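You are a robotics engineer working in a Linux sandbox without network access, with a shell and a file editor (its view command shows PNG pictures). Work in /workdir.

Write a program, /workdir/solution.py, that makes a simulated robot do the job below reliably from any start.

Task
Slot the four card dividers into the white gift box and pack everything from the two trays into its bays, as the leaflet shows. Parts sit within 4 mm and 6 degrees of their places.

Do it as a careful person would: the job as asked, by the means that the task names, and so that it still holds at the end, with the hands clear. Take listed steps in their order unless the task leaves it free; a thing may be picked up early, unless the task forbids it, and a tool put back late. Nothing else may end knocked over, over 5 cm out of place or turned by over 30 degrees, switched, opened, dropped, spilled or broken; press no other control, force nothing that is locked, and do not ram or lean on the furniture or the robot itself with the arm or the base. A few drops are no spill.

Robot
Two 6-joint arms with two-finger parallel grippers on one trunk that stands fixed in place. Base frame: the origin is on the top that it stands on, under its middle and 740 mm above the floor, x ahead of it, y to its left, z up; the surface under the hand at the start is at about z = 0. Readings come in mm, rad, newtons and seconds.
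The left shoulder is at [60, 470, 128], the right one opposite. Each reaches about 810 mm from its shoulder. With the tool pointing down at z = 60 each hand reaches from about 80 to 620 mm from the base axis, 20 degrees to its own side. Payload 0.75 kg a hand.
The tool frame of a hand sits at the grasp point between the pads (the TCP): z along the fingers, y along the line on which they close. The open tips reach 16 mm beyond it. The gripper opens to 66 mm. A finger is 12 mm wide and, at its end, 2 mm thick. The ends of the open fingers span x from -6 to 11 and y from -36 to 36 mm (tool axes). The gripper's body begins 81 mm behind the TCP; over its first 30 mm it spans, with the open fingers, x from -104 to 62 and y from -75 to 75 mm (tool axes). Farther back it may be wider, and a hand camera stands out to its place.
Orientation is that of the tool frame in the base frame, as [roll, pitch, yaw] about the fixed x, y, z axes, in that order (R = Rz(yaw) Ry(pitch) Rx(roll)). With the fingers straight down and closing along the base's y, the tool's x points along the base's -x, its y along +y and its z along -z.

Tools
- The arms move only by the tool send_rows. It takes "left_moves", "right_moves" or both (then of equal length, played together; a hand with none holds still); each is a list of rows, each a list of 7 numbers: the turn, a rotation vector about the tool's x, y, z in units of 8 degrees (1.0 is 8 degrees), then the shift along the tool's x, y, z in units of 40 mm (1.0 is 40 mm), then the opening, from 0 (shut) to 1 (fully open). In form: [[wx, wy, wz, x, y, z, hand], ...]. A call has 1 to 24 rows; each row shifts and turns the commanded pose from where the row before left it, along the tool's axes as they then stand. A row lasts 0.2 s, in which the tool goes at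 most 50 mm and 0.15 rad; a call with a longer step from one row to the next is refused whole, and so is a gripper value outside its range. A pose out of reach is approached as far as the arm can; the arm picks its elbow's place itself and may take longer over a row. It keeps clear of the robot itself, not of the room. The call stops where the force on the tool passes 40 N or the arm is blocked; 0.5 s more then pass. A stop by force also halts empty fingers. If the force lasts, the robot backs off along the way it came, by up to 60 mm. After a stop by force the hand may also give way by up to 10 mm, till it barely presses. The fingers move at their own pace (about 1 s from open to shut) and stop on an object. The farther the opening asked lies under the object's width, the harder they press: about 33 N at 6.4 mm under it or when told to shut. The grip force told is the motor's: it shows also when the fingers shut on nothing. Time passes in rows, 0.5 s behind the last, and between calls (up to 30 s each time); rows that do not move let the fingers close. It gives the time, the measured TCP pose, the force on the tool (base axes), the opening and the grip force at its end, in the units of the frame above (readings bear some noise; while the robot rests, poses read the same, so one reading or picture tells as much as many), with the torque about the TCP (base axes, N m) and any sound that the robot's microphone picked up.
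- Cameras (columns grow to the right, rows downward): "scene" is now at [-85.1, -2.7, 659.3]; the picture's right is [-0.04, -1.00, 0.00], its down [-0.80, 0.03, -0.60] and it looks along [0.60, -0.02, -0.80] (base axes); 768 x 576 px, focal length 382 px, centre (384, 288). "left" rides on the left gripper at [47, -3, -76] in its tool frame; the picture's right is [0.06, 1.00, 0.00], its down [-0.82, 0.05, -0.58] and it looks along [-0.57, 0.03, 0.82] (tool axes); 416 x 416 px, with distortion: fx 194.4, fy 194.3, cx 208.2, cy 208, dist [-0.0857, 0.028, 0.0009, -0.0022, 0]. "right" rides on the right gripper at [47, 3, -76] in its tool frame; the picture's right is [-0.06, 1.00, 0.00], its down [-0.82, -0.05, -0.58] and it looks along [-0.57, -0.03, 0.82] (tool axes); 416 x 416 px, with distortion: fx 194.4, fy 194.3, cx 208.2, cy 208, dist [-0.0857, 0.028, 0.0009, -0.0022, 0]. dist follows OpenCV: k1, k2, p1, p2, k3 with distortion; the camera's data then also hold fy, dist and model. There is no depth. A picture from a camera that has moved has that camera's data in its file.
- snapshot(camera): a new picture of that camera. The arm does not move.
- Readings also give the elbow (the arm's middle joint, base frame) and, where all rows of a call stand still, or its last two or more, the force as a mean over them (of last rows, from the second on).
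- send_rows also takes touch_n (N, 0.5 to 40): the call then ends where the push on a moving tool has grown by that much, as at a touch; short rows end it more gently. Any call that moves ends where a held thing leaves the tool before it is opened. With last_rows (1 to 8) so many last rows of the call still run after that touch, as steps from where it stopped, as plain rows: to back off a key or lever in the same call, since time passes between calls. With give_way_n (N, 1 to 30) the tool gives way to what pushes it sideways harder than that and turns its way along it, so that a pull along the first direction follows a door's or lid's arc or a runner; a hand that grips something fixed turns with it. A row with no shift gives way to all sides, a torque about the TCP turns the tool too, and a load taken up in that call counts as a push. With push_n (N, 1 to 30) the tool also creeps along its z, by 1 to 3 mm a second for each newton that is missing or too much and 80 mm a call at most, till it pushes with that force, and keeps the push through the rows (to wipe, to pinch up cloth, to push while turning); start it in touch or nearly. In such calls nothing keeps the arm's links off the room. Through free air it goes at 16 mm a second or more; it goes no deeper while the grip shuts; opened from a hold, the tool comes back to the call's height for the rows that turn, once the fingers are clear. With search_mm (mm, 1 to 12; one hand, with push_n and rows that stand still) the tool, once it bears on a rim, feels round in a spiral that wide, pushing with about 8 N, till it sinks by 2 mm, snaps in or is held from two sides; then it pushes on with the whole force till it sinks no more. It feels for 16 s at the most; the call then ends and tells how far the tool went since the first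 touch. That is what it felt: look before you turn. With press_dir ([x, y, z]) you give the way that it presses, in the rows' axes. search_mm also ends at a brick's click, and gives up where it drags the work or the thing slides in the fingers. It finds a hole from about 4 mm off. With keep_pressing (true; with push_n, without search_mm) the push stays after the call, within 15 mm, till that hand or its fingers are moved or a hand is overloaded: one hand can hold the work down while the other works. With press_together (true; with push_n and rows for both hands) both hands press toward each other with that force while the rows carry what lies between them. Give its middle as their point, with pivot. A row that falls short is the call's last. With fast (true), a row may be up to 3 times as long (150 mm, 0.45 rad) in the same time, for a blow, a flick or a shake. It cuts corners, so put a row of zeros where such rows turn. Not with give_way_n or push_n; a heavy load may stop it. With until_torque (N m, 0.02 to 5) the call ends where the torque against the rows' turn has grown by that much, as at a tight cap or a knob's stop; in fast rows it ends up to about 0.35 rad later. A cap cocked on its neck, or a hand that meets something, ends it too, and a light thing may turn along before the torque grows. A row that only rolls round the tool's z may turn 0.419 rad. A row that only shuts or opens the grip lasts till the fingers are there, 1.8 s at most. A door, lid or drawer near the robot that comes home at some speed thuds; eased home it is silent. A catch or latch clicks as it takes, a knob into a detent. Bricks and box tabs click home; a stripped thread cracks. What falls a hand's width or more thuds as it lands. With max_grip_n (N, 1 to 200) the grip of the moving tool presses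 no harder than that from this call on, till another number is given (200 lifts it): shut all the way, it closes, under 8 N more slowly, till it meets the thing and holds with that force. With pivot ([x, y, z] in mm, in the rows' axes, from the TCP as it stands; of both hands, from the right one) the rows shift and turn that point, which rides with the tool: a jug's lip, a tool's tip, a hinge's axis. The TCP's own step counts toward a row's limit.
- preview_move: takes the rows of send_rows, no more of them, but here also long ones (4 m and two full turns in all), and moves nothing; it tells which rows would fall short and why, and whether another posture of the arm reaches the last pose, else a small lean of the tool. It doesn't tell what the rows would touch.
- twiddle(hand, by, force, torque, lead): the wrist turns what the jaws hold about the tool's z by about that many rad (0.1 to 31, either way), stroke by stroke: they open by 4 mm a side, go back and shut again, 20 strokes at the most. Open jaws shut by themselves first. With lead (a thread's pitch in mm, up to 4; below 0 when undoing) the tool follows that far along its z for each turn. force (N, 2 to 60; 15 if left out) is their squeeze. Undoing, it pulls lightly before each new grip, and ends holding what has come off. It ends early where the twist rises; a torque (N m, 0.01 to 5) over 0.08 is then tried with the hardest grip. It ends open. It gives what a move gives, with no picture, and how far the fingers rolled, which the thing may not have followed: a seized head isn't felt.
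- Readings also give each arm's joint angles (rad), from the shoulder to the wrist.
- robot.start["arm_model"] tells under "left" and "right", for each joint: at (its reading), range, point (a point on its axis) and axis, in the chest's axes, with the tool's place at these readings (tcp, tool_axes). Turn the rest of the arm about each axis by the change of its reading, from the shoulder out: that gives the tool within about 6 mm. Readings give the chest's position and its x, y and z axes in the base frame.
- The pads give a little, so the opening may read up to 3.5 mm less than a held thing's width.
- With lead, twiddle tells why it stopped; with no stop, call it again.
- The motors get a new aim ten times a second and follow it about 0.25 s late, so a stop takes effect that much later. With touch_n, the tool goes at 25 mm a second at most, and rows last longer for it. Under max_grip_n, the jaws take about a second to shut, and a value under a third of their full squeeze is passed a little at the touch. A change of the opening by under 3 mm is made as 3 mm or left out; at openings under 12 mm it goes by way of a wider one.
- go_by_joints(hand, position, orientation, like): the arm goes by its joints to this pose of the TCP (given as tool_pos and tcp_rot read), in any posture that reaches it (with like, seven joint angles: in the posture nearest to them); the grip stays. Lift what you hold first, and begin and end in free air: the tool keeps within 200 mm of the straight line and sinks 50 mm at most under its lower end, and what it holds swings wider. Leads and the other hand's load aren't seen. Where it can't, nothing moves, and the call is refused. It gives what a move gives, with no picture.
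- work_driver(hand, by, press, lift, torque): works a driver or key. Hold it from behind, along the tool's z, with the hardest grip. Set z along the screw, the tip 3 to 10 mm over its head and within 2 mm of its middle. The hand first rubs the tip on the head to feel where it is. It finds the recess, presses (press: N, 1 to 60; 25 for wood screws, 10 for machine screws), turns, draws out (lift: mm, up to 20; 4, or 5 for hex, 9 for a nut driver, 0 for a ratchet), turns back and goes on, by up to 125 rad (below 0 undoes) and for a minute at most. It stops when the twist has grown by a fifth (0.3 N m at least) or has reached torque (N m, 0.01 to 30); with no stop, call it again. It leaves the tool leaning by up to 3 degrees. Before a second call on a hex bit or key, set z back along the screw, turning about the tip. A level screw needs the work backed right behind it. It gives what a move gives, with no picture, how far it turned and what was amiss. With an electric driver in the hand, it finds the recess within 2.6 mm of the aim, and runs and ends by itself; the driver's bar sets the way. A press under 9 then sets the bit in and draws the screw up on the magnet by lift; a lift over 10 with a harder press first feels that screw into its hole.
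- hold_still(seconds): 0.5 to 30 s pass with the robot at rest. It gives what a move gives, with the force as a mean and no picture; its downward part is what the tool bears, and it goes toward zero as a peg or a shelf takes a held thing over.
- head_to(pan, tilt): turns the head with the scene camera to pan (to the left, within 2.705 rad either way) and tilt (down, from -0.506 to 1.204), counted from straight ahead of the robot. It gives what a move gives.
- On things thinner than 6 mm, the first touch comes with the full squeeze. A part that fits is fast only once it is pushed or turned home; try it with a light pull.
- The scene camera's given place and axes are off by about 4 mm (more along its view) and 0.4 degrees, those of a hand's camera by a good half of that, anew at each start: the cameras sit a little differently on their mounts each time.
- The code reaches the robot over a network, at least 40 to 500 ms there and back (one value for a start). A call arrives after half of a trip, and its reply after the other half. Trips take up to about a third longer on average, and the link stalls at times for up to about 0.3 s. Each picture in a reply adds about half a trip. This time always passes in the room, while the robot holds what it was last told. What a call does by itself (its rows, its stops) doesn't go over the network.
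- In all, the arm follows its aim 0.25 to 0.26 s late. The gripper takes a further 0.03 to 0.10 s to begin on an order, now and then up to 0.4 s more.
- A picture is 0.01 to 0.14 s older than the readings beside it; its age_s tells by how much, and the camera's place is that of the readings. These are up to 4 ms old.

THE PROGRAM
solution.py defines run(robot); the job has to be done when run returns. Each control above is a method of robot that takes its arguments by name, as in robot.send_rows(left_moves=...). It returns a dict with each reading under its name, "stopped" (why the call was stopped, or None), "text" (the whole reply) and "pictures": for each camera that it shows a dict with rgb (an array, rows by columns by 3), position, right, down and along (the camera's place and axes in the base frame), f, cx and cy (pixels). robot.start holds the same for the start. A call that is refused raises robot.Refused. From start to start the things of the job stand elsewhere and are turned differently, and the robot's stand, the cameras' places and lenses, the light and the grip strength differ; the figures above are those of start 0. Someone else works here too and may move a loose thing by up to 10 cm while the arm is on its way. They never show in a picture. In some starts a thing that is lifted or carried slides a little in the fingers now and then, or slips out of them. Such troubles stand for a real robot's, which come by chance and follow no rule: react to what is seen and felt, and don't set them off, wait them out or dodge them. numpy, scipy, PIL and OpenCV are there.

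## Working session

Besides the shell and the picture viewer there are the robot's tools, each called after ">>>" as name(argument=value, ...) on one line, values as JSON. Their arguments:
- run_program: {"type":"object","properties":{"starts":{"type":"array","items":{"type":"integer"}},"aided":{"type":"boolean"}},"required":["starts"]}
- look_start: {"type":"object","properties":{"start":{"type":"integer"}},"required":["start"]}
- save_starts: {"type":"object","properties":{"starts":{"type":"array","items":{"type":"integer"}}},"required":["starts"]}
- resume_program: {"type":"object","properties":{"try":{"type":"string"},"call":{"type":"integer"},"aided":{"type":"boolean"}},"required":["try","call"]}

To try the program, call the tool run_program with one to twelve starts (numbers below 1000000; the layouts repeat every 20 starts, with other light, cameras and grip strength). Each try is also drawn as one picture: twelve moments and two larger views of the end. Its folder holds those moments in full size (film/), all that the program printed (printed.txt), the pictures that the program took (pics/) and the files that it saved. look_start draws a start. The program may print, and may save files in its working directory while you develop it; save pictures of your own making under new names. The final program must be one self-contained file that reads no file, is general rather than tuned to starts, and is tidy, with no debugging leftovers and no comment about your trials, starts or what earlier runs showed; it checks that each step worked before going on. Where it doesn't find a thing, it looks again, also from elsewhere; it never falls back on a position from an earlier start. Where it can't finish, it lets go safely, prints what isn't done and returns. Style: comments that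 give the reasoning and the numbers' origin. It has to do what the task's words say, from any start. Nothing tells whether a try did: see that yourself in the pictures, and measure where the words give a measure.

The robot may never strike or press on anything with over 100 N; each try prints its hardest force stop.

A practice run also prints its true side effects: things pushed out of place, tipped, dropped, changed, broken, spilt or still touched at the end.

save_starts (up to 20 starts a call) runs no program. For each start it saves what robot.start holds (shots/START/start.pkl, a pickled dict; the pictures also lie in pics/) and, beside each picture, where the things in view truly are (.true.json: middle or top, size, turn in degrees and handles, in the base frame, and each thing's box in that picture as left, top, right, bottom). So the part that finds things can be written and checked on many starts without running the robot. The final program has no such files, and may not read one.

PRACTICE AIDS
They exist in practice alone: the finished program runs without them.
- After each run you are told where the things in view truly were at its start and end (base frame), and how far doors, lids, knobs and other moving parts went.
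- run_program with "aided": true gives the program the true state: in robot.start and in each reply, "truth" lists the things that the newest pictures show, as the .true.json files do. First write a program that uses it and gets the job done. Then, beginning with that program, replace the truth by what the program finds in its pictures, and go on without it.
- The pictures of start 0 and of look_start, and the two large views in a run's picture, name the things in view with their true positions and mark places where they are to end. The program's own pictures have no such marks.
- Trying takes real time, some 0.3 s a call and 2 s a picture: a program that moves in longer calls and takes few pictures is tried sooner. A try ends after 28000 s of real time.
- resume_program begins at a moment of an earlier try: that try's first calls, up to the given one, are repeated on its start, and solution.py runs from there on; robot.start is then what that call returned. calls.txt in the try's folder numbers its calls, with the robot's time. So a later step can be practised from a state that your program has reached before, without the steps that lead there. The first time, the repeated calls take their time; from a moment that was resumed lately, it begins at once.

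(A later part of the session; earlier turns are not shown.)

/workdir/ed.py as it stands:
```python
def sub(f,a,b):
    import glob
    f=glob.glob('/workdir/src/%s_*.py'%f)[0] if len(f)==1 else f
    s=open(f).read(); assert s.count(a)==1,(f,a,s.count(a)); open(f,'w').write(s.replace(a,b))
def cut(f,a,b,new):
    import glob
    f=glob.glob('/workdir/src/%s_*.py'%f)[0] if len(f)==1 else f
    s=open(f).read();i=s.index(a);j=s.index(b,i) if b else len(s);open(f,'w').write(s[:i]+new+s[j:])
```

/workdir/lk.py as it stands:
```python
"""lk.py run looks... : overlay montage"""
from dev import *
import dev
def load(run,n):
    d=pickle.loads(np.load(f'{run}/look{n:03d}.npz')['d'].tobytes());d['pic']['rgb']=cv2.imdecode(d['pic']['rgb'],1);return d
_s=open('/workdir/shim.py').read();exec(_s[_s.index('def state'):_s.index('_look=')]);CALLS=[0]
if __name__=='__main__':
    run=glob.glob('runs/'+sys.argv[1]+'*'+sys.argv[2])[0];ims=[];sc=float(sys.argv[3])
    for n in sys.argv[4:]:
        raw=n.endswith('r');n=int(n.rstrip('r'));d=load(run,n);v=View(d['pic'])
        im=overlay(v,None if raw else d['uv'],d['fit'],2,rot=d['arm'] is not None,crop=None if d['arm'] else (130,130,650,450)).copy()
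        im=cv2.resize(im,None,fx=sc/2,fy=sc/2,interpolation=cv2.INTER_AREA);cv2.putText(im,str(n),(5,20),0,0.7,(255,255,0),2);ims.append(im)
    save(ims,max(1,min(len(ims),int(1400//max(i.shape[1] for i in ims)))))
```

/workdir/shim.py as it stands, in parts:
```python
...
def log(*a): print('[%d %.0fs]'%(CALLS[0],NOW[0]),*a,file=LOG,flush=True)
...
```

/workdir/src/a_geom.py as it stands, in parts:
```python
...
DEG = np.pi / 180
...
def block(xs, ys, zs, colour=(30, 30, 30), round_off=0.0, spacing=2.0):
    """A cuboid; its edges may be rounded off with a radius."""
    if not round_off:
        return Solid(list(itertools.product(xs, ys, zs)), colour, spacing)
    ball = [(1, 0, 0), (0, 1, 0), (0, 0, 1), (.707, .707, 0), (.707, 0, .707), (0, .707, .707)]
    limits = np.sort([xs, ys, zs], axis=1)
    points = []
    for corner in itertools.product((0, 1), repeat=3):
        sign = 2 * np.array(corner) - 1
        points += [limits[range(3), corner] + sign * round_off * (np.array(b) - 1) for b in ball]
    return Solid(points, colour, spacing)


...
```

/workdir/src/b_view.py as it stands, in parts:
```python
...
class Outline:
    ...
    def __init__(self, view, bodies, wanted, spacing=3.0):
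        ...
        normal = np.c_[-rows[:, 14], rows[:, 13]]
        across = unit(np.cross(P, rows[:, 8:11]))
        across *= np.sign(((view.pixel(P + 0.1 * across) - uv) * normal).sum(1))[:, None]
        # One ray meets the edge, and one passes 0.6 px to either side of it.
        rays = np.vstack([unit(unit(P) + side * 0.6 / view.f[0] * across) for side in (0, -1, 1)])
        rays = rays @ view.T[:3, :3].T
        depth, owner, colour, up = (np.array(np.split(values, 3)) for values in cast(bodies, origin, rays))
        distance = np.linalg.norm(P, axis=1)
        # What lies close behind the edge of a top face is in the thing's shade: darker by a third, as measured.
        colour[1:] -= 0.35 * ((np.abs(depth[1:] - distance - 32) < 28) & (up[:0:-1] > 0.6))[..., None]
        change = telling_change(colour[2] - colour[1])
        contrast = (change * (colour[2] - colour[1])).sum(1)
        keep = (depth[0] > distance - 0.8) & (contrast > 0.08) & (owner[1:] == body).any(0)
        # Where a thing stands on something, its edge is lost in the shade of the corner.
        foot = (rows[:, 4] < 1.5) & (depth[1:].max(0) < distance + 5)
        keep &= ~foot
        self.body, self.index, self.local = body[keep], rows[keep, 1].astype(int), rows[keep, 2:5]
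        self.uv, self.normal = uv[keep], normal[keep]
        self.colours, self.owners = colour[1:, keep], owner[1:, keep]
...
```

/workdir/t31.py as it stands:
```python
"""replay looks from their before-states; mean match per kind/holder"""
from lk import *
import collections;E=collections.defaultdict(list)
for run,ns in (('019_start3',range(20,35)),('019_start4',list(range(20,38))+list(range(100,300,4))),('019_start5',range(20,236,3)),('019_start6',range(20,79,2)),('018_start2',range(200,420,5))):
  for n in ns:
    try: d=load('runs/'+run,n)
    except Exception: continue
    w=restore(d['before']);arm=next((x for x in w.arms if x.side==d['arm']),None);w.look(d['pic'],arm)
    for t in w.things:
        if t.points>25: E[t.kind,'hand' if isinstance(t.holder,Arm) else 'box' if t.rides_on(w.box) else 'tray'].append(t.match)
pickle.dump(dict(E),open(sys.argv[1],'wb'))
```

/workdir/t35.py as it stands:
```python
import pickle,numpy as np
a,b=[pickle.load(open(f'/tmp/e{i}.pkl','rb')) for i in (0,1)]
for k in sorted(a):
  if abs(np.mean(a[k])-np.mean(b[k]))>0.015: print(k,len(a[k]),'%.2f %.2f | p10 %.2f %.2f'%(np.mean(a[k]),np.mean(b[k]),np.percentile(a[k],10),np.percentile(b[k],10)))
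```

```bash
cd /workdir; export OMP_NUM_THREADS=1; python3 - <<'E'
from ed import *
sub('b','''        colour[1:] -= 0.35 * ((np.abs(depth[1:] - distance - 32) < 28) & (up[:0:-1] > 0.6))[..., None]
''','''        shady = (np.abs(depth[1:] - distance - 32) < 28) & (up[:0:-1] > 0.6) & (colour[:0:-1].mean(2) > np.log(110))
        colour[1:][shady] -= 0.35
''')
sub('b','''the edge of a top face''','''the edge of a light top face''')
sub('a','''    ball = [(1, 0, 0), (0, 1, 0), (0, 0, 1), (.707, .707, 0), (.707, 0, .707), (0, .707, .707)]
''','''    ball = np.maximum(np.eye(3), np.tan(22.5 * DEG))
''')
sub('a','''(np.array(b) - 1)''','''(b - 1)''')
E
(python3 t34.py) & python3 t31.py /tmp/e1.pkl; wait; python3 t35.py; rm -f v/a.png; python3 lz2.py 460 -92 -20 -20 90 019:5:571 019:5:572 018:1:234 018:2:249 019:4:233 018:2:181
```

```text
battery 16 mean [  0.21  -0.62   0.58 114.19] sd [1.   0.85 0.19] max [3.76 1.82] minmatch 0.31
cable 12 mean [ -0.74  -0.86   0.46 145.83] sd [1.99 0.36 0.07] max [6.59 0.61] minmatch 0.25
charger 40 mean [-0.82  0.26  0.81 51.4 ] sd [0.39 0.63 0.09] max [0.69 1.38] minmatch 0.62
tea 12 mean [-0.37  0.18  0.82 98.92] sd [0.41 0.33 0.05] max [0.54 0.42] minmatch 0.74
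tube 48 mean [  0.84   0.44   0.73 109.48] sd [0.45 0.76 0.07] max [0.92 3.14] minmatch 0.57
('battery', 'box') 32 0.68 0.59 | p10 0.43 0.36
('battery', 'hand') 2 0.79 0.72 | p10 0.75 0.69
('charger', 'hand') 7 0.66 0.70 | p10 0.51 0.55
('comb', 'hand') 4 0.64 0.66 | p10 0.42 0.44
('cotton buds', 'tray') 18 0.83 0.81 | p10 0.78 0.73
('dental kit', 'box') 10 0.60 0.67 | p10 0.08 0.31
('dental kit', 'hand') 6 0.66 0.70 | p10 0.54 0.60
('long divider', 'box') 78 0.79 0.85 | p10 0.60 0.76
('short divider', 'box') 280 0.75 0.77 | p10 0.58 0.60
('short divider', 'hand') 75 0.59 0.57 | p10 0.49 0.47
('tea', 'box') 24 0.82 0.85 | p10 0.73 0.80
('tea', 'hand') 1 0.79 0.81 | p10 0.79 0.81
('towel', 'box') 33 0.92 0.90 | p10 0.86 0.88
('towel', 'hand') 2 0.61 0.62 | p10 0.60 0.62
('towel', 'tray') 29 0.91 0.84 | p10 0.82 0.74
('tube', 'box') 52 0.70 0.77 | p10 0.57 0.62
('tube', 'hand') 9 0.52 0.58 | p10 0.44 0.51
('tube', 'tray') 20 0.73 0.82 | p10 0.64 0.66
```

View /workdir/v/a.png

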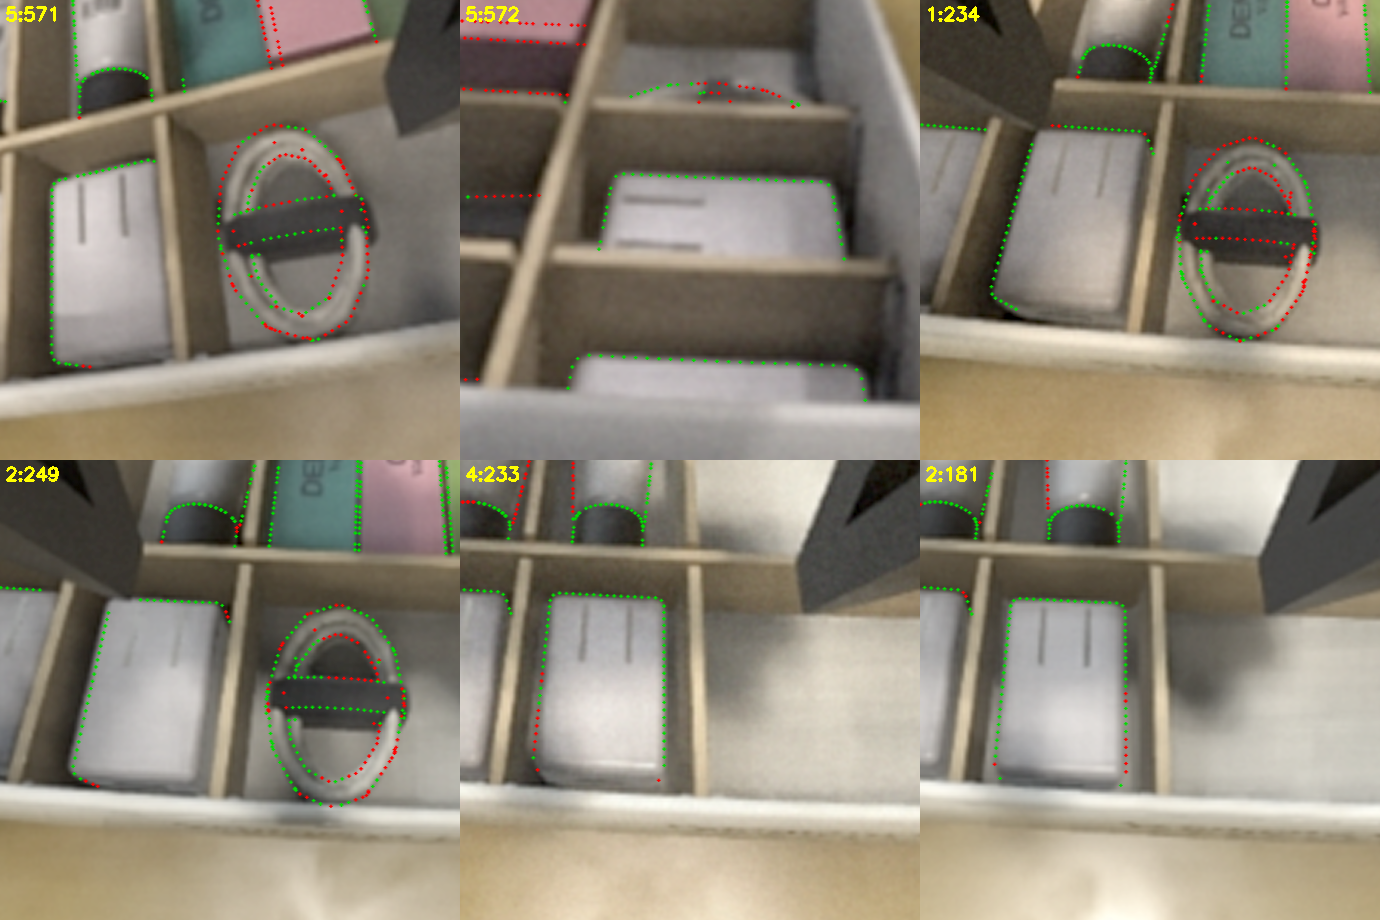

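```bash
cd /workdir && wc -l src/*.py && cat src/c_things.py src/d_arm.py
```

```text
  246 src/a_geom.py
  176 src/b_view.py
  100 src/c_things.py
  192 src/d_arm.py
  110 src/e_find.py
  301 src/f_world.py
  141 src/g_rig.py
  159 src/h_survey.py
  184 src/i_plan.py
  261 src/j_skills.py
   96 src/k_job.py
 1966 total


# ----------------------------------------------------------------------------
# The kit. Sizes are measured from close pictures. Each frame has its origin in the middle of
# the thing's underside, with the axes it has in the packed box: x to the back, y to the left.
# ----------------------------------------------------------------------------
WHITE, BOARD, CARD, BLACK = (235, 230, 220), (255, 246, 230), (215, 185, 140), (45, 43, 40)
BOX_X, BOX_Y, RIM, WALL = 95.0, 129.5, 62.0, 2.5
FLOOR = 4.0                                   # of the box and of the trays
SLOTS_Y, SLOT_X = (81.3, 34.3, -56.8), -27.5  # the middles between the pairs of guide ribs
CARD_TOP = FLOOR + 36


def box_shape():
    x, y = BOX_X - WALL, BOX_Y - WALL
    solids = [block((-x, x), (-y, y), (0, FLOOR), (205, 198, 185), spacing=20)]
    for s in (-1, 1):
        solids += [block((s * x, s * BOX_X), (-BOX_Y, BOX_Y), (0, RIM), BOARD),
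                   block((-BOX_X, BOX_X), (s * y, s * BOX_Y), (0, RIM), BOARD)]
        for k in (-1, 1):
            solids += [block((s * x, s * (x - 3)), (slot + 2.4 * k, slot + 4.8 * k), (FLOOR, CARD_TOP), WHITE)
                       for slot in SLOTS_Y]
            solids.append(block((SLOT_X + 2.4 * k, SLOT_X + 4.8 * k), (s * y, s * (y - 3)), (FLOOR, CARD_TOP), WHITE))
    return Shape(solids)


def tray_shape():
    solids = [block((-139, 139), (-139, 139), (0, FLOOR), (98, 88, 78), spacing=20)]
    for s in (-1, 1):
        solids += [block((s * 133.2, s * 140), (-137, 137), (0, 11), (92, 64, 45), 2, 4),
                   block((-137, 137), (s * 133.2, s * 140), (0, 11), (92, 64, 45), 2, 4)]
    return Shape(solids)


def short_divider_shape():
    """It has a notch from above, with a flared mouth, where the long divider crosses."""
    solids = [block((-91.3, 91.3), (-1.5, 1.5), (0, 18), CARD)]
    for s in (-1, 1):
        side = [(s * 91.3, 1), (s * 91.3, 36), (SLOT_X + s * 2.2, 1), (SLOT_X + s * 2.2, 33), (SLOT_X + s * 3.9, 36)]
        solids.append(Solid([(x, y, z) for x, z in side for y in (-1.5, 1.5)], CARD))
    return Shape(solids)


def long_divider_shape():
    """It has three slits from below."""
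    ends = [126] + [slot + s * 2.2 for slot in SLOTS_Y for s in (1, -1)] + [-126]
    return Shape([block((-1.5, 1.5), (-126, 126), (18, 36), CARD)]
                 + [block((-1.5, 1.5), ends[i:i + 2], (0, 35), CARD) for i in (0, 2, 4, 6)])


def tube_shape():
    """As it lies: on its shoulder and its crimp, the axis sloping by 4.7 degrees."""
    lying = pose(z=10.3, pitch=4.7)
    cap, shoulder = ([(x, u, v) for x, r in profile for u, v in ring(r, r)]
                     for profile in ([(-56, 10.8), (-55.3, 11.5), (-38, 11.5)], [(-38, 11.4), (-35.5, 12.3)]))
    crimp = list(itertools.product([56], (-19.5, 19.5), (-0.4, 0.4)))
    return Shape([Solid(apply(lying, cap), BLACK), Solid(apply(lying, shoulder + crimp), WHITE)])


def cable_shape():
    """An oval coil of twelve pieces, with a black strap across it."""
    section = [(0, 3), (0, 14), (0.8, 16), (2.5, 16.7), (4.3, 16), (5.1, 14), (5.1, 3), (2.5, 1)]
    turns = np.arange(13) * np.pi / 6
    coil = [Solid([((27.5 - d) * np.cos(u), (19 - d) * np.sin(u), z) for u in turns[i:i + 2] for d, z in section],
                  (205, 198, 180)) for i in range(12)]
    strap = Solid([(x, u, 9 + v) for x in (-4.1, 4.1) for u, v in ring(20, 9, 12)], BLACK)
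    return joined([(Shape(coil + [strap]), pose(0.8, 1.3))])  # the turns lie a little off the bundle's middle


def brick(length, width, height, colour, round_off=0.0):
    return block((-length / 2, length / 2), (-width / 2, width / 2), (0, height), colour, round_off)


def towel_shape():
    towel = brick(108, 40.6, 18, (255, 250, 240), 4)
    band = [(x, y * 1.01, z * 1.01) for x in (-12, 12) for _, y, z in towel.points]
    return Shape([towel, Solid(band, (210, 168, 110))])


SHAPES = {
    'box': box_shape(),
    'tray': tray_shape(),
    'short divider': short_divider_shape(),
    'long divider': long_divider_shape(),
    'tube': tube_shape(),
    'charger': Shape([brick(48, 33, 24, WHITE, 2.5)]),
    # The insert's two holes are drawn as dark discs.
    'insert': Shape([brick(54, 66, 30, (215, 188, 140))]
                    + [turned([(15.5, 29), (15.5, 30.1)], (95, 75, 50), y) for y in (-16.1, 16.1)]),
    'dental kit': Shape([brick(112, 27, 16.5, (88, 150, 130))]),
    'comb': Shape([brick(112, 27, 16.5, (215, 135, 150))]),
    'cotton buds': Shape([brick(112, 27, 16.5, (130, 165, 75))]),
    'cable': cable_shape(),
    'tea': Shape([brick(54, 38, 30, (220, 195, 50))]),
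    'towel': towel_shape(),
    'battery': Shape([brick(100, 28, 64, (58, 95, 172), 3.5),
                      block((-42, 42), (-14.05, -13), (6, 56), (175, 178, 175), spacing=100)]),  # its label
    'bottle': Shape([turned([(14.3, 0), (14.3, 56.5), (10, 66)], (145, 82, 40)), turned([(10, 66), (10, 84)], BLACK),
                     turned([(14.4, 9), (14.4, 43.5)], (230, 200, 150))], is_round=True),
}


# ----------------------------------------------------------------------------
# The arms
# ----------------------------------------------------------------------------
OPEN = 66.0
TIP = 16.0                           # the fingertips lie this far beyond the TCP
DOWN = np.diag([-1.0, 1.0, -1.0, 1.0])  # the tool pointing down, closing along y
JOINTS = [0, 1, 3, 4, 5, 6]          # the third of the seven readings is no joint on this arm
STIFFNESS = np.array([80, 80, 80, 10, 10, 10])  # N m a rad, from the forces read against the joints' lag


def finger_shape(side, swell=0.0):
    """One finger, measured from its pad. It is a wedge: 10 mm wide and sharp at the tip."""
    def level(z, x0, x1, y0, y1):
        return [(x, side * y, z) for x in (x0 - swell, x1 + swell) for y in (y0 - swell / 2, y1 + swell)]
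    tip, waist = level(TIP + swell, -1.3, 8.9, 0.5, 0.8), level(-25, -16, 16.8, 4.1, 19.9)
    return Shape([Solid(tip + waist),
                  Solid(waist + level(-38, -22, 27, 5, 25) + level(-57, -28, 27, 6, 26) + level(-78, -18, 18, 6, 26),
                        spacing=6)])


def finger_bulk(side):
    """The room that a finger needs, measured by pushing it against an edge at several depths."""
    levels = ((TIP, -6, 10, 1.8), (-34, -20, 21, 19.5), (-57, -28, 27, 26), (-78, -18, 18, 26))
    return Shape([Solid([(x, side * y, z) for z, x0, x1, thick in levels for x in (x0, x1) for y in (0, thick)])])


FINGERS = {side: finger_shape(side) for side in (-1, 1)}
FINGER_BULKS = {side: finger_bulk(side) for side in (-1, 1)}
FINGER_BLINDS = {side: finger_shape(side, 1.2) for side in (-1, 1)}  # what they hide, with a margin
# The gripper's body, the wrist, and the housing that stands out on the side away from the camera.
PALM = Shape([block((-36, 36), (-77, 77), (-114, -76), spacing=8), block((-34, 34), (-34, 34), (-230, -114), spacing=8),
              block((-106, -30), (-30, 30), (-165, -81), spacing=8)])
LENS = Shape([block((30, 63), (-18, 18), (-92, -68), spacing=8)])
LINK = Shape([block((-45, 45), (-45, 45), (-30, 336), spacing=40)])  # the upper arm and the forearm, 306 and 300 mm


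def hand_bodies(T, opening, fingers=FINGER_BULKS):
    return [(fingers[s], T @ pose(y=s * opening / 2)) for s in (-1, 1)] + [(PALM, T), (LENS, T)]


def link_between(a, b):
    T = np.eye(4)
    T[:3, 2], T[:3, 3] = unit(b - a), a
    T[:3, 0] = unit(np.cross(T[:3, 2], (0.01, 0.01, 1)))
    T[:3, 1] = np.cross(T[:3, 2], T[:3, 0])
    return LINK, T


def glide(A, B, share):
    """A tool pose between two. Turning by yaw keeps the wrist off the end of its range."""
    a, b = (Rotation.from_matrix((T @ DOWN)[:3, :3]).as_euler('xyz', degrees=True) for T in (A, B))
    roll, pitch, yaw = a + share * (b - a)
    return pose(*(A[:3, 3] + share * (B[:3, 3] - A[:3, 3])), yaw, pitch, roll) @ DOWN


class Arm:
    """An arm's geometry, where it truly is, and how it trails its command.

    `error` is what the pictures have taught: the offsets of the six joint readings, then a step
    each for the arm's foot, for the camera's mount, and for what is left over near this posture.
    """

    def __init__(self, side, start, at):
        self.side, self.sign, self.at = side, 1 if side == 'left' else -1, at
        model, chest = start['arm_model'][side], np.array(start['chest position'], float)
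        self.zero = np.array(model['at'])[JOINTS]
        self.limits = np.array(model['range'])[JOINTS]
        self.points = np.array(model['point'])[JOINTS] + chest
        self.axes = unit(np.array(model['axis'])[JOINTS])
        self.tool = pose(*(model['tcp'] + chest))
        self.tool[:3, :3] = Rotation.from_matrix(np.array(model['tool_axes']).T).as_matrix()
        self.foot = pose(*self.points[0, :2])
        self.error = np.zeros(24)
        self.read(start)
        self.mount = inv(self.reading) @ View(start['pictures'][side]).T
        self.aim, self.opening = None, OPEN  # what was last commanded: joint angles (None: unknown) and mm
        # Friction: a joint trails its command by `sag`, plus or minus `stick` by the way it last went
        # (`heading`, -1 to 1). In rad, measured with small steps. The shoulder carries the arm's weight.
        self.sag = np.array([0, -22, -4.5, 0, -1.5, 0]) / 1000
        self.stick = np.array([2.5, 20, 7.5, 2.5, 3, 3]) / 1000
        self.heading = np.zeros(6)

    def read(self, reply):
        self.reading = pose(*reply[self.side + '_tool_pos'], *np.array(reply[self.side + '_tcp_rot'])[::-1] / DEG)
        # The pose is read more finely than the joints, so they are worked back from it.
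        self.q = self.solve(self.reading, np.array(reply[self.side + '_joint angles'])[JOINTS])
        self.width, self.squeeze = reply[self.side + '_gripper_width'], reply[self.side + '_gripper_force']
        self.pose = self.true(self.q)

    def chain(self, q):
        """The tool's pose, and a point on each joint's axis and its direction."""
        T, points, axes = np.eye(4), [], []
        for point, axis, angle in zip(self.points, self.axes, q - self.zero):
            points.append(apply(T, point))
            axes.append(T[:3, :3] @ axis)
            link = twist(np.r_[0, 0, 0, axis * angle])
            link[:3, 3] = point - link[:3, :3] @ point
            T = T @ link
        return T @ self.tool, np.array(points), np.array(axes)

    def jacobian(self, q):
        """The tool's pose and its step, in its own axes, for a turn of each joint."""
        T, points, axes = self.chain(q)
        return T, np.c_[np.cross(axes, T[:3, 3] - points) @ T[:3, :3], axes @ T[:3, :3]].T

    def solve(self, target, q):
        """The joint angles for a pose by the arm's model, from a guess; None if there are none."""
        for _ in range(25):
            T, J = self.jacobian(q)
            change = np.linalg.solve(J, step_of(inv(T) @ target))
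            q = q + change * min(1, 0.4 / (np.abs(change).max() + 1e-12))
            if np.abs(change).max() < 2e-5:
                return q
        return None

    def stand(self):
        return self.foot @ twist(self.error[6:12]) @ inv(self.foot)

    def true(self, q):
        return self.stand() @ self.chain(q + self.error[:6])[0] @ twist(self.error[18:])

    def camera(self):
        return self.pose @ self.mount @ twist(self.error[12:18])

    def nominal(self, T):
        return inv(self.stand()) @ T @ inv(twist(self.error[18:]))

    def stretch(self, T):
        """How far the wrist is from the shoulder for a true pose. The arm is straight at 606 mm."""
        wrist = apply(self.nominal(T) @ inv(self.tool), self.points[4])
        return np.linalg.norm(wrist - self.points[1])

    def joints_for(self, T, guess=None, margin=0.05):
        """The joint readings at which the tool is truly at a pose; None if it can't get there."""
        if self.stretch(T) > 596:
            return None
        q = self.solve(self.nominal(T), (self.q if guess is None else guess) + self.error[:6])
        if q is None:
            return None
        q = q - self.error[:6]
        return q if ((q > self.limits[:, 0] + margin) & (q < self.limits[:, 1] - margin)).all() else None

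    def bodies(self, fingers=FINGER_BULKS):
        points = apply(self.stand(), self.chain(self.q + self.error[:6])[1])
        return (hand_bodies(self.pose, self.width, fingers)
                + [link_between(points[1], points[2]), link_between(points[2], points[4])])

    def aims_along(self, waypoints, pace):
        """Joint commands, one a row, that lead through true poses in spite of the friction."""
        aims, q, here = [], self.q, self.pose
        for there in waypoints:
            distance, angle = apart(here, there)
            count = int(np.ceil(max(distance / pace, angle / (pace / 5.5), 1e-6)))
            # Longer stretches start and end gently.
            shares = np.arange(1, count + 1) / count if count < 3 else np.r_[np.arange(count) + 0.5, count] / count
            for share in shares:
                goal = self.joints_for(glide(here, there, share), q)
                if goal is None:
                    raise Trouble('the %s arm cannot reach %s' % (self.side, there[:3, 3].round()))
                # A joint that has only a little way to go gets only a part of its friction made up for.
                turn = np.clip((goal - q) / (0.002, 0.002, 0.003, 0.004, 0.004, 0.004), -1, 1)
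                self.heading += np.abs(turn) * (np.sign(turn) - self.heading)
                aims.append(goal + self.sag + self.stick * self.heading)
                q = goal
            here = there
        return aims

    def lead_for(self, force):
        """By how much the commands must lead the joints for the fingertips to exert a force in N."""
        T, points, axes = self.chain(self.q)
        return np.cross(axes, apply(T, (0, 0, TIP)) - points) @ force / 1000 / STIFFNESS

    def rows_for(self, aims):
        """Each command as a step from the one before, split where it is too long for one row."""
        rows = []
        for aim in aims:
            A, B = self.chain(self.aim)[0], self.chain(aim)[0]
            distance, angle = apart(A, B)
            count = int(np.ceil(max(distance / 49, angle / 8.4, 1e-6)))
            poses = [between(A, B, k / count) for k in range(count + 1)]
            rows += [step_of(inv(a) @ b) for a, b in zip(poses, poses[1:])]
            self.aim = aim
        return [[*(step[3:] / (8 * DEG)), *(step[:3] / 40)] for step in rows]

    def learn_lag(self):
        """After a free move, take in a part of the lag that was not foreseen; much of it is chance."""
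        news = np.clip(self.aim - self.q - self.sag - self.stick * self.heading, -0.012, 0.012)
        share = np.array([0, 0.5, 0, 0, 0, 0]) * np.abs(self.heading)
        self.sag += 0.4 * (1 - share) * news
        self.stick += 0.4 * share * news * np.sign(self.heading)
```

```bash
cd /workdir && cat src/f_world.py src/g_rig.py
```

```text
# ----------------------------------------------------------------------------
# What is believed about the arms, the cameras and the things: one Kalman filter
# ----------------------------------------------------------------------------
class Place:
    """A pose, `local`, on a holder: an arm, a thing, or None for the room."""

    def __init__(self, holder, local):
        self.holder, self.local = holder, local

    @property
    def pose(self):
        return self.local if self.holder is None else self.holder.pose @ self.local


class Thing(Place):
    def __init__(self, kind, at):
        super().__init__(None, np.eye(4))
        self.kind, self.shape, self.at = kind, SHAPES[kind], at
        self.match, self.points = 1.0, 0  # how the last picture agreed, and on how many points
        self.lost, self.grip = False, None

    @property
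    def body(self):
        return self.shape, self.pose

    @property
    def middle(self):
        return apply(self.pose, self.shape.middle)

    def rides_on(self, other):
        return self is other or (isinstance(self.holder, Thing) and self.holder.rides_on(other))


def resting(shape, T, shift, turn, rise=0.1, tilt=0.1):
    """The doubt about a shape that can shift and turn on a level surface, but hardly rise or tilt."""
    return seen_from(T, pose(*apply(T, shape.middle)), spread((shift, shift, rise), (tilt, tilt, turn)))


def in_fingers(thing, slide, swivel):
    """The doubt about a held thing, which can only slide and swivel in the plane of the pads."""
    return seen_from(thing.local, np.eye(4), spread((slide, slide / 20, slide), (swivel / 20, swivel, swivel / 20)))


def pierces_wall(corners):
    """Whether some of a thing's corners, in the box's axes, lie well inside its walls and some outside."""
    outside = (np.abs(corners[corners[:, 2] < RIM - 3, :2]) - (BOX_X, BOX_Y)).max(1)
    return (outside < -5).any() and (outside > 1).any()


SLACK = spread(0.6, 0.2)  # what joint offsets leave unexplained of a hand's pose
HEAD = 48                 # the scene camera's place in the state, after the arms'
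FURNITURE = ('box', 'tray')
LARGE = 160.0             # only their shapes have a greater radius


class World:
    def __init__(self, start):
        self.arms = [Arm('left', start, 0), Arm('right', start, 24)]
        self.head = View(start['pictures']['scene']).T
        self.things, self.tints = [], {}
        # The wrist joints carry most of the 2 to 6 degrees by which a hand is misread.
        arm = block_diag(np.diag((np.array([1.2, 1.2, 1.2, 4, 2.5, 3.5]) * DEG) ** 2),
                         spread(4, 0.8), spread(2.5, 0.25), SLACK)
        self.doubt = block_diag(arm, arm, spread((4, 4, 7), 0.45))
        for arm in self.arms:
            # All the same, the fingertips lie within some millimetres of their reading.
            self.learn(self.sway(arm)[:3], np.zeros(3), 7.0 ** 2 * np.eye(3))

    def add(self, kind, T):
        thing = Thing(kind, len(self.doubt))
        self.doubt = block_diag(self.doubt, np.zeros((6, 6)))
        self.stand(thing, T, resting(thing.shape, T, 5, 3, 0.2, 0.15))
        self.things.append(thing)

    def of_kind(self, *kinds):
        return [thing for thing in self.things if thing.kind in kinds]

    @property
    def box(self):
        return self.of_kind('box')[0]

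    def known(self, *without):
        """The things whose places are known, but for some and for what rides on those."""
        without = [*without, *(thing for thing in self.things if thing.lost)]
        return [thing for thing in self.things if not any(thing.rides_on(other) for other in without)]

    def bodies(self, *without):
        return [thing.body for thing in self.known(*without)]

    def loaded(self, thing):
        """The shape of a thing together with what rides on it."""
        parts = [other for other in self.things if other is thing or (other.rides_on(thing) and not other.lost)]
        return joined([(part.shape, inv(thing.pose) @ part.pose) for part in parts]) if parts[1:] else thing.shape

    def support(self, thing, least=25):
        """How the last picture agreed with a thing and its load; 1 if it showed too few points of them."""
        parts = [other for other in self.known() if other.rides_on(thing)]
        points = sum(part.points for part in parts)
        return sum(part.match * part.points for part in parts) / points if points > least else 1.0

    def ground(self, point):
        """The tray or the box that lies under a point, if any."""
        for thing in self.known():
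            if thing.kind in FURNITURE and (np.abs(apply(inv(thing.pose), point)) < thing.shape.high)[:2].all():
                return thing
        return None

    def level(self, shape, T):
        """The height of the surface under a shape: a tray's floor, the box's, or the table."""
        return 0.0 if self.ground(apply(T, shape.middle)) is None else FLOOR

    def is_free(self, shape, T, *without):
        """Two things can't stand in one place, but rough poses may overlap a little. Bottles stand in the insert."""
        for thing in self.known(*without) if shape.radius < LARGE else ():
            if thing.kind == 'box' and pierces_wall(apply(inv(thing.pose) @ T, shape.corners)):
                return False
            if thing.kind in FURNITURE or (thing.kind == 'insert' and shape.is_round):
                continue
            offset = np.abs(apply(inv(thing.pose) @ T, shape.middle) - thing.shape.middle)
            if (offset < (thing.shape.high - thing.shape.low) / 2 + 3).all() or gap([(shape, T)], [thing.body], 0) < -4:
                return False
        return True

    def block(self, at):
        return np.eye(6, len(self.doubt), at)

    def sway(self, part):
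        """The step of an arm's tool or of a thing, in its own axes, for a step of the state."""
        if part is None:
            return np.zeros((6, len(self.doubt)))
        if isinstance(part, Thing):
            return self.block(part.at) + adjoint(inv(part.local)) @ self.sway(part.holder)
        return (part.jacobian(part.q + part.error[:6])[1] @ self.block(part.at)
                + adjoint(inv(part.pose) @ part.foot) @ self.block(part.at + 6) + self.block(part.at + 18))

    def camera(self, arm):
        """The pose and the sway of an arm's camera, or of the scene camera for None."""
        if arm is None:
            return self.head, self.block(HEAD)
        return arm.camera(), adjoint(inv(arm.mount)) @ self.sway(arm) + self.block(arm.at + 12)

    def shift(self, step):
        for arm in self.arms:
            arm.error += step[arm.at:arm.at + 24]
            arm.pose = arm.true(arm.q)
        self.head = self.head @ twist(step[HEAD:HEAD + 6])
        for thing in self.things:
            thing.local = thing.local @ twist(step[thing.at:thing.at + 6])

    def learn(self, design, news, noise):
        gain = np.linalg.solve(design @ self.doubt @ design.T + noise, design @ self.doubt).T
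        self.shift(gain @ news)
        self.doubt -= gain @ design @ self.doubt
        self.doubt = (self.doubt + self.doubt.T) / 2

    def loosen(self, at, doubt, keep=1.0):
        """Add doubt to six numbers of the state, and keep only a share of what was known of them."""
        self.doubt[at:at + 6] *= keep
        self.doubt[:, at:at + 6] *= keep
        self.doubt[at:at + 6, at:at + 6] += doubt

    def moved(self, arm, before):
        """An arm's slack belongs to a posture; it fades over about 150 mm or 40 degrees."""
        distance, angle = apart(before, arm.pose)
        keep = np.exp(-distance / 150 - angle / 40)
        self.loosen(arm.at + 18, (1 - keep ** 2) * SLACK, keep)
        arm.error[18:] *= keep
        arm.pose = arm.true(arm.q)

    def hand_over(self, thing, holder):
        """From now on the thing rides with another holder."""
        change, sway, T = np.eye(len(self.doubt)), self.sway(thing), thing.pose
        thing.holder, thing.local = holder, T if holder is None else inv(holder.pose) @ T
        change[thing.at:thing.at + 6] = sway - adjoint(inv(thing.local)) @ self.sway(holder)
        self.doubt = change @ self.doubt @ change.T

    def put(self, thing, holder, local, doubt):
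        """Believe a thing to be somewhere new, whatever was believed before."""
        thing.holder, thing.local, thing.lost = holder, local, False
        self.loosen(thing.at, doubt, 0.0)

    def stand(self, thing, T, doubt):
        """Believe a thing to rest at a pose, and to ride with what lies under it."""
        holder = None if thing.kind in FURNITURE else self.ground(apply(T, thing.shape.middle))
        self.put(thing, holder, T if holder is None else inv(holder.pose) @ T, doubt)

    def view(self, picture, arm):
        view = View(picture)
        view.T, view.tint = self.camera(arm)[0], self.tints.get(arm, np.zeros(3))
        return view

    def blinds(self):
        return [body for arm in self.arms for body in arm.bodies(FINGER_BLINDS)]

    def rough_step(self, view, arm, things):
        """Where a camera's pose is much in doubt, the step of the state that brings it near."""
        bodies = [thing.body for thing in things] + self.blinds()
        sway = self.camera(arm)[1]
        doubt = sway @ self.doubt @ sway.T + spread(3, 0.2)
        step = hunt([view], [Outline(view, bodies, range(len(things)), 9.0)], bodies, view.T, doubt)
        return self.doubt @ sway.T @ np.linalg.solve(doubt, -step)

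    def fit(self, view, arm, things, rough):
        """Fit the state to the edges of some things, and note how each of them agrees.

        Gives the step that was made and the doubt that is left.
        """
        information, total = np.linalg.inv(self.doubt), np.zeros(len(self.doubt))
        if rough:
            total = self.rough_step(view, arm, things)
            self.shift(total)
        view.fit = 0.0
        for thing in things:
            thing.match, thing.points = 0.0, 0
        for limit in (9, 6, 4, 3) if rough else (12, 6, 3):
            view.T, camera_sway = self.camera(arm)
            bodies = [thing.body for thing in things] + self.blinds()
            outline = Outline(view, bodies, range(len(things)))
            if len(outline.uv) < 10:
                return total, self.doubt
            of_body, of_camera = outline.motion(view, bodies)
            design = of_camera @ camera_sway
            for number, thing in enumerate(things):
                design[outline.body == number] += of_body[outline.body == number] @ self.sway(thing)
            reach = np.clip(1.5 + 2.5 * np.sqrt((design @ self.doubt * design).sum(1)), 2, limit)
            widths = [np.maximum(0.7, reach * share) for share in (0.5, 0.4, 0.3, 0.22)]
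            step, normal, fit = settle(design, *outline.find_edges(view, reach), information, -total, widths)
            self.shift(step)
            total = total + step
        view.T, view.fit = self.camera(arm)[0], fit.mean()
        outline.motion(view, [thing.body for thing in things] + self.blinds())
        light = outline.colours.min(2) > np.log(60)
        if light.any() and view.fit > 0.45:
            view.tint = view.tint + 0.7 * np.median((outline.seen(view) - outline.colours)[light], axis=0)
        for number in np.unique(outline.body):
            things[number].match = agreement(view, outline, fit, number)
            things[number].points = (outline.body == number).sum()
        doubt = np.linalg.inv(normal)
        return total, (doubt + doubt.T) / 2

    def look(self, picture, arm, rough=False):
        """Learn from one picture. A thing that plainly isn't there is left out, lest it mislead."""
        things = self.known()
        for thing in things:
            # No shape is exact, so many pictures must not add up to certainty.
            self.loosen(thing.at, spread((0.1, 0.1, 0.02), (0.02, 0.02, 0.05)))
        self.loosen(HEAD if arm is None else arm.at + 18, spread(0.1, 0.03))
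        view = self.view(picture, arm)
        step, doubt = self.fit(view, arm, things, rough)
        there = self.known(*(thing for thing in things if self.support(thing) < (0.3 if thing.kind in FURNITURE else 0.2)))
        if 0 < len(there) < len(things) and not rough:
            self.shift(-step)
            view = self.view(picture, arm)
            doubt = self.fit(view, arm, there, rough)[1]
        self.doubt, self.tints[arm] = doubt, view.tint
        return view

    def look_together(self, pictures, arms):
        """Learn from the pictures of several hands, and note how each thing agrees with all of them."""
        views, sums = [], np.zeros((len(self.things), 2))
        for picture, arm in zip(pictures, arms):
            views.append(self.look(picture, arm))
            sums += [(thing.match * thing.points, thing.points) for thing in self.things]
        for thing, (total, points) in zip(self.things, sums):
            thing.match, thing.points = total / max(points, 1), points
        return views

    def chase(self, views, thing, doubt, guesses=()):
        """Seek a thing within a wide doubt of its pose and of other guesses. Believe only a far better match."""
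        shape, others = self.loaded(thing), self.bodies(thing) + self.blinds()
        before = snap(views, shape, thing.pose, others, spread(0.3, 0.2), [2.5])[1]
        least, best = max(0.4, before + 0.18), None
        for T in [thing.pose, *guesses] if before < (0.7 if guesses else 0.6) else ():
            bodies = [(shape, T)] + others
            showing, outlines = sights(views, bodies, 9.0 if thing.kind in FURNITURE else 4.0)
            if showing:
                T, match, points = snap(views, shape, T @ twist(hunt(showing, outlines, bodies, T, doubt)), others, doubt / 9)
                sunk = thing.kind not in FURNITURE and lowest(shape, T) < self.level(shape, T) - 2.5
                if match > least and points >= 25 and not sunk and self.is_free(thing.shape, T, thing):
                    least, best = match, T
        if best is not None:
            thing.local = thing.local @ inv(thing.pose) @ best
            self.loosen(thing.at, doubt / 25)
        return best is not None

    def align_fingers(self, picture, arm):
        """The open fingers' tips show how the camera sits on the hand."""
        at, view = arm.at + 12, View(picture)
        information, step = np.linalg.inv(spread(2.5, 0.25)), np.zeros(6)
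        fingers = hand_bodies(pose(z=1000), OPEN, FINGERS)[:2]
        for reach in (12, 6, 3):
            view.T = pose(z=1000) @ arm.mount @ twist(step)
            outline = Outline(view, fingers, [0, 1], 1.5)
            outline.keep((outline.local[:, 2] > -20) & (outline.owners < 0).any(0))
            more, normal, fit = settle(outline.motion(view, fingers)[1], *outline.find_edges(view, reach),
                                       information, -step, np.maximum(0.7, reach * np.array([0.5, 0.35, 0.25])))
            step += more
        if fit.mean() > 0.5:
            self.learn(self.block(at)[:3], (step - arm.error[12:18])[:3], np.linalg.inv(normal)[:3, :3] + 0.1 * np.eye(3))


# ----------------------------------------------------------------------------
# Moving and looking
# ----------------------------------------------------------------------------
FINGERTIPS = np.array([(x, y, TIP) for x in (-6, 9) for y in (-15, 15)], float)
CLEAR = 118.0  # the height at which things travel: 30 mm over the bottles, the tallest things here
PRESS = 3.0    # N: several times the weight of what is dragged, and far too little to dent a carton


def within_reach(arm, T):
    """A pose, drawn in toward the shoulder as far as needed."""
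    inward = unit(np.r_[arm.points[1, :2] - T[:2, 3], 0])
    while arm.stretch(T) > 588 and np.linalg.norm(arm.points[1, :2] - T[:2, 3]) > 100:
        T = shifted(T, 3 * inward)
    return T


class Rig:
    def __init__(self, robot):
        self.robot, self.world = robot, World(robot.start)
        self.arms = self.world.arms

    def other(self, arm):
        return self.arms[arm is self.arms[0]]

    def held(self, arm):
        return next((thing for thing in self.world.things if thing.holder is arm), None)

    def call(self, control, **arguments):
        try:
            reply = getattr(self.robot, control)(**arguments)
        except self.robot.Refused as refusal:
            raise Trouble('%s was refused: %s' % (control, refusal))
        for arm in self.arms:
            before = arm.pose
            arm.read(reply)
            self.world.moved(arm, before)
        return reply

    def anchor(self, arm):
        """Rows go on from the last command, which a stop leaves unknown. This gives a known one."""
        aim = arm.solve(raised(arm.reading, 5), arm.q) + arm.sag
        T = arm.chain(aim)[0]
        self.call('go_by_joints', hand=arm.side, position=T[:3, 3].tolist(),
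                  orientation=Rotation.from_matrix(T[:3, :3]).as_euler('xyz').tolist(),
                  like=np.insert(arm.q, 2, 0).tolist())
        arm.aim, arm.heading = aim, np.zeros(6)

    def send(self, arm, waypoints, pace=40.0, force=(0, 0, 0), **options):
        """Through true poses, at a pace in mm a row. Two still rows at the end let the joints come to rest."""
        if arm.aim is None:
            self.anchor(arm)
        aims = [aim + arm.lead_for(force) for aim in arm.aims_along(waypoints, pace)]
        rows = [[*map(float, row), arm.opening / OPEN] for row in arm.rows_for(aims) + [[0] * 6] * 2]
        last, arm.aim = arm.aim, None
        for first in range(0, len(rows), 24):
            reply = self.call('send_rows', **{arm.side + '_moves': rows[first:first + 24]}, **options)
            if reply['stopped']:
                raise Trouble('the %s arm was stopped: %s' % (arm.side, reply['stopped']))
        arm.aim = last

    def move(self, arm, waypoints, pace=40.0):
        self.send(arm, waypoints, pace)
        arm.learn_lag()

    def creep(self, arm, T, step=6.0):
        """Go down to a pose in short steps, correcting on the way. Tells how far above it the hand stays.

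        Corrections that ride on a steady descent hold the line to about 0.4 mm. The hand is soft, so
        it meets things with a few newtons only; two steps in a row that fall well short show that.
        """
        poor = 0
        for _ in range(int(abs(arm.pose[2, 3] - T[2, 3]) / step) + 5):
            left = arm.pose[2, 3] - T[2, 3]
            height = left * (1 - 1 / np.ceil(left / step - 0.2)) if left > step else 0.0
            self.move(arm, [raised(T, height)], pace=step / 2.5)
            short = arm.pose[2, 3] - T[2, 3] - height
            poor = poor + 1 if short > (left - height) * 0.6 else 0
            if poor == 2 or (height == 0 and short < 1.0):
                break
        return arm.pose[2, 3] - T[2, 3]

    def drag(self, arm, shift):
        """Press the fingertips on what lies under them and draw them along. Tells how far they went.

        The pull grows by what the soft arm gives over the way that is left, so it can't overshoot.
        """
        force = np.array([0, 0, -PRESS])
        self.send(arm, [raised(arm.pose, -1)], force=force)
        first = arm.pose
        for _ in range(10):
            went = (apply(arm.pose, (0, 0, TIP)) - apply(first, (0, 0, TIP))) * (1, 1, 0)
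            if (shift - went) @ unit(shift) < 0.3 or np.linalg.norm(force[:2]) > PRESS:
                break
            self.send(arm, [shifted(first, shift)], 1.5, force)
            force += 0.2 * unit(shift - went) * max(1.5, np.linalg.norm(shift - went))
        self.send(arm, [arm.pose], force=(0, 0, -PRESS))
        return went

    def fingers(self, arm, opening, force=None):
        arm.opening = min(opening, OPEN)
        self.send(arm, [], **({} if force is None else {'max_grip_n': force}))

    def extremes(self, arm):
        """The fingertips and the corners of what they hold, in the tool's axes."""
        thing = self.held(arm)
        return FINGERTIPS if thing is None else np.r_[FINGERTIPS, apply(thing.local, thing.shape.corners)]

    def above(self, arm, T, height):
        """A pose, raised if need be till the hand and its load are all above a height."""
        return within_reach(arm, raised(T, max(0.0, height - apply(T, self.extremes(arm))[:, 2].min())))

    def travel(self, arm, T):
        """Up, across at a clear height, and down to a pose."""
        self.move(arm, [self.above(arm, X, CLEAR) for X in (arm.pose, T)] + [T])

    def park(self, arm):
        """Beside its tray, where the hand hides nothing from the scene camera."""
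        T = pose(300, arm.sign * 500, 230) @ DOWN
        if apart(arm.pose, T)[0] > 30:
            self.travel(arm, T)

    def picture(self, arm):
        name = 'scene' if arm is None else arm.side
        return self.robot.snapshot(camera=name)['pictures'][name]

    def look(self, arm):
        return self.world.look(self.picture(arm), arm)

    def follow(self, arms, thing, doubt=None, guesses=()):
        """Look from some hands. Pick up a thing's trail if it has shifted within a doubt, or what is under it has."""
        world, pictures = self.world, [self.picture(arm) for arm in arms]
        views, ground = world.look_together(pictures, arms), world.ground(thing.middle)
        if ground and world.support(ground, 100) < 0.45:
            if world.chase(views, ground, resting(ground.shape, ground.pose, 12, 3)):
                views = world.look_together(pictures, arms)
            if world.support(ground, 100) < 0.28:
                raise Trouble('the %s is not where it was' % ground.kind)
        if doubt is not None and world.chase(views, thing, doubt, guesses):
            world.look_together(pictures, arms)
```

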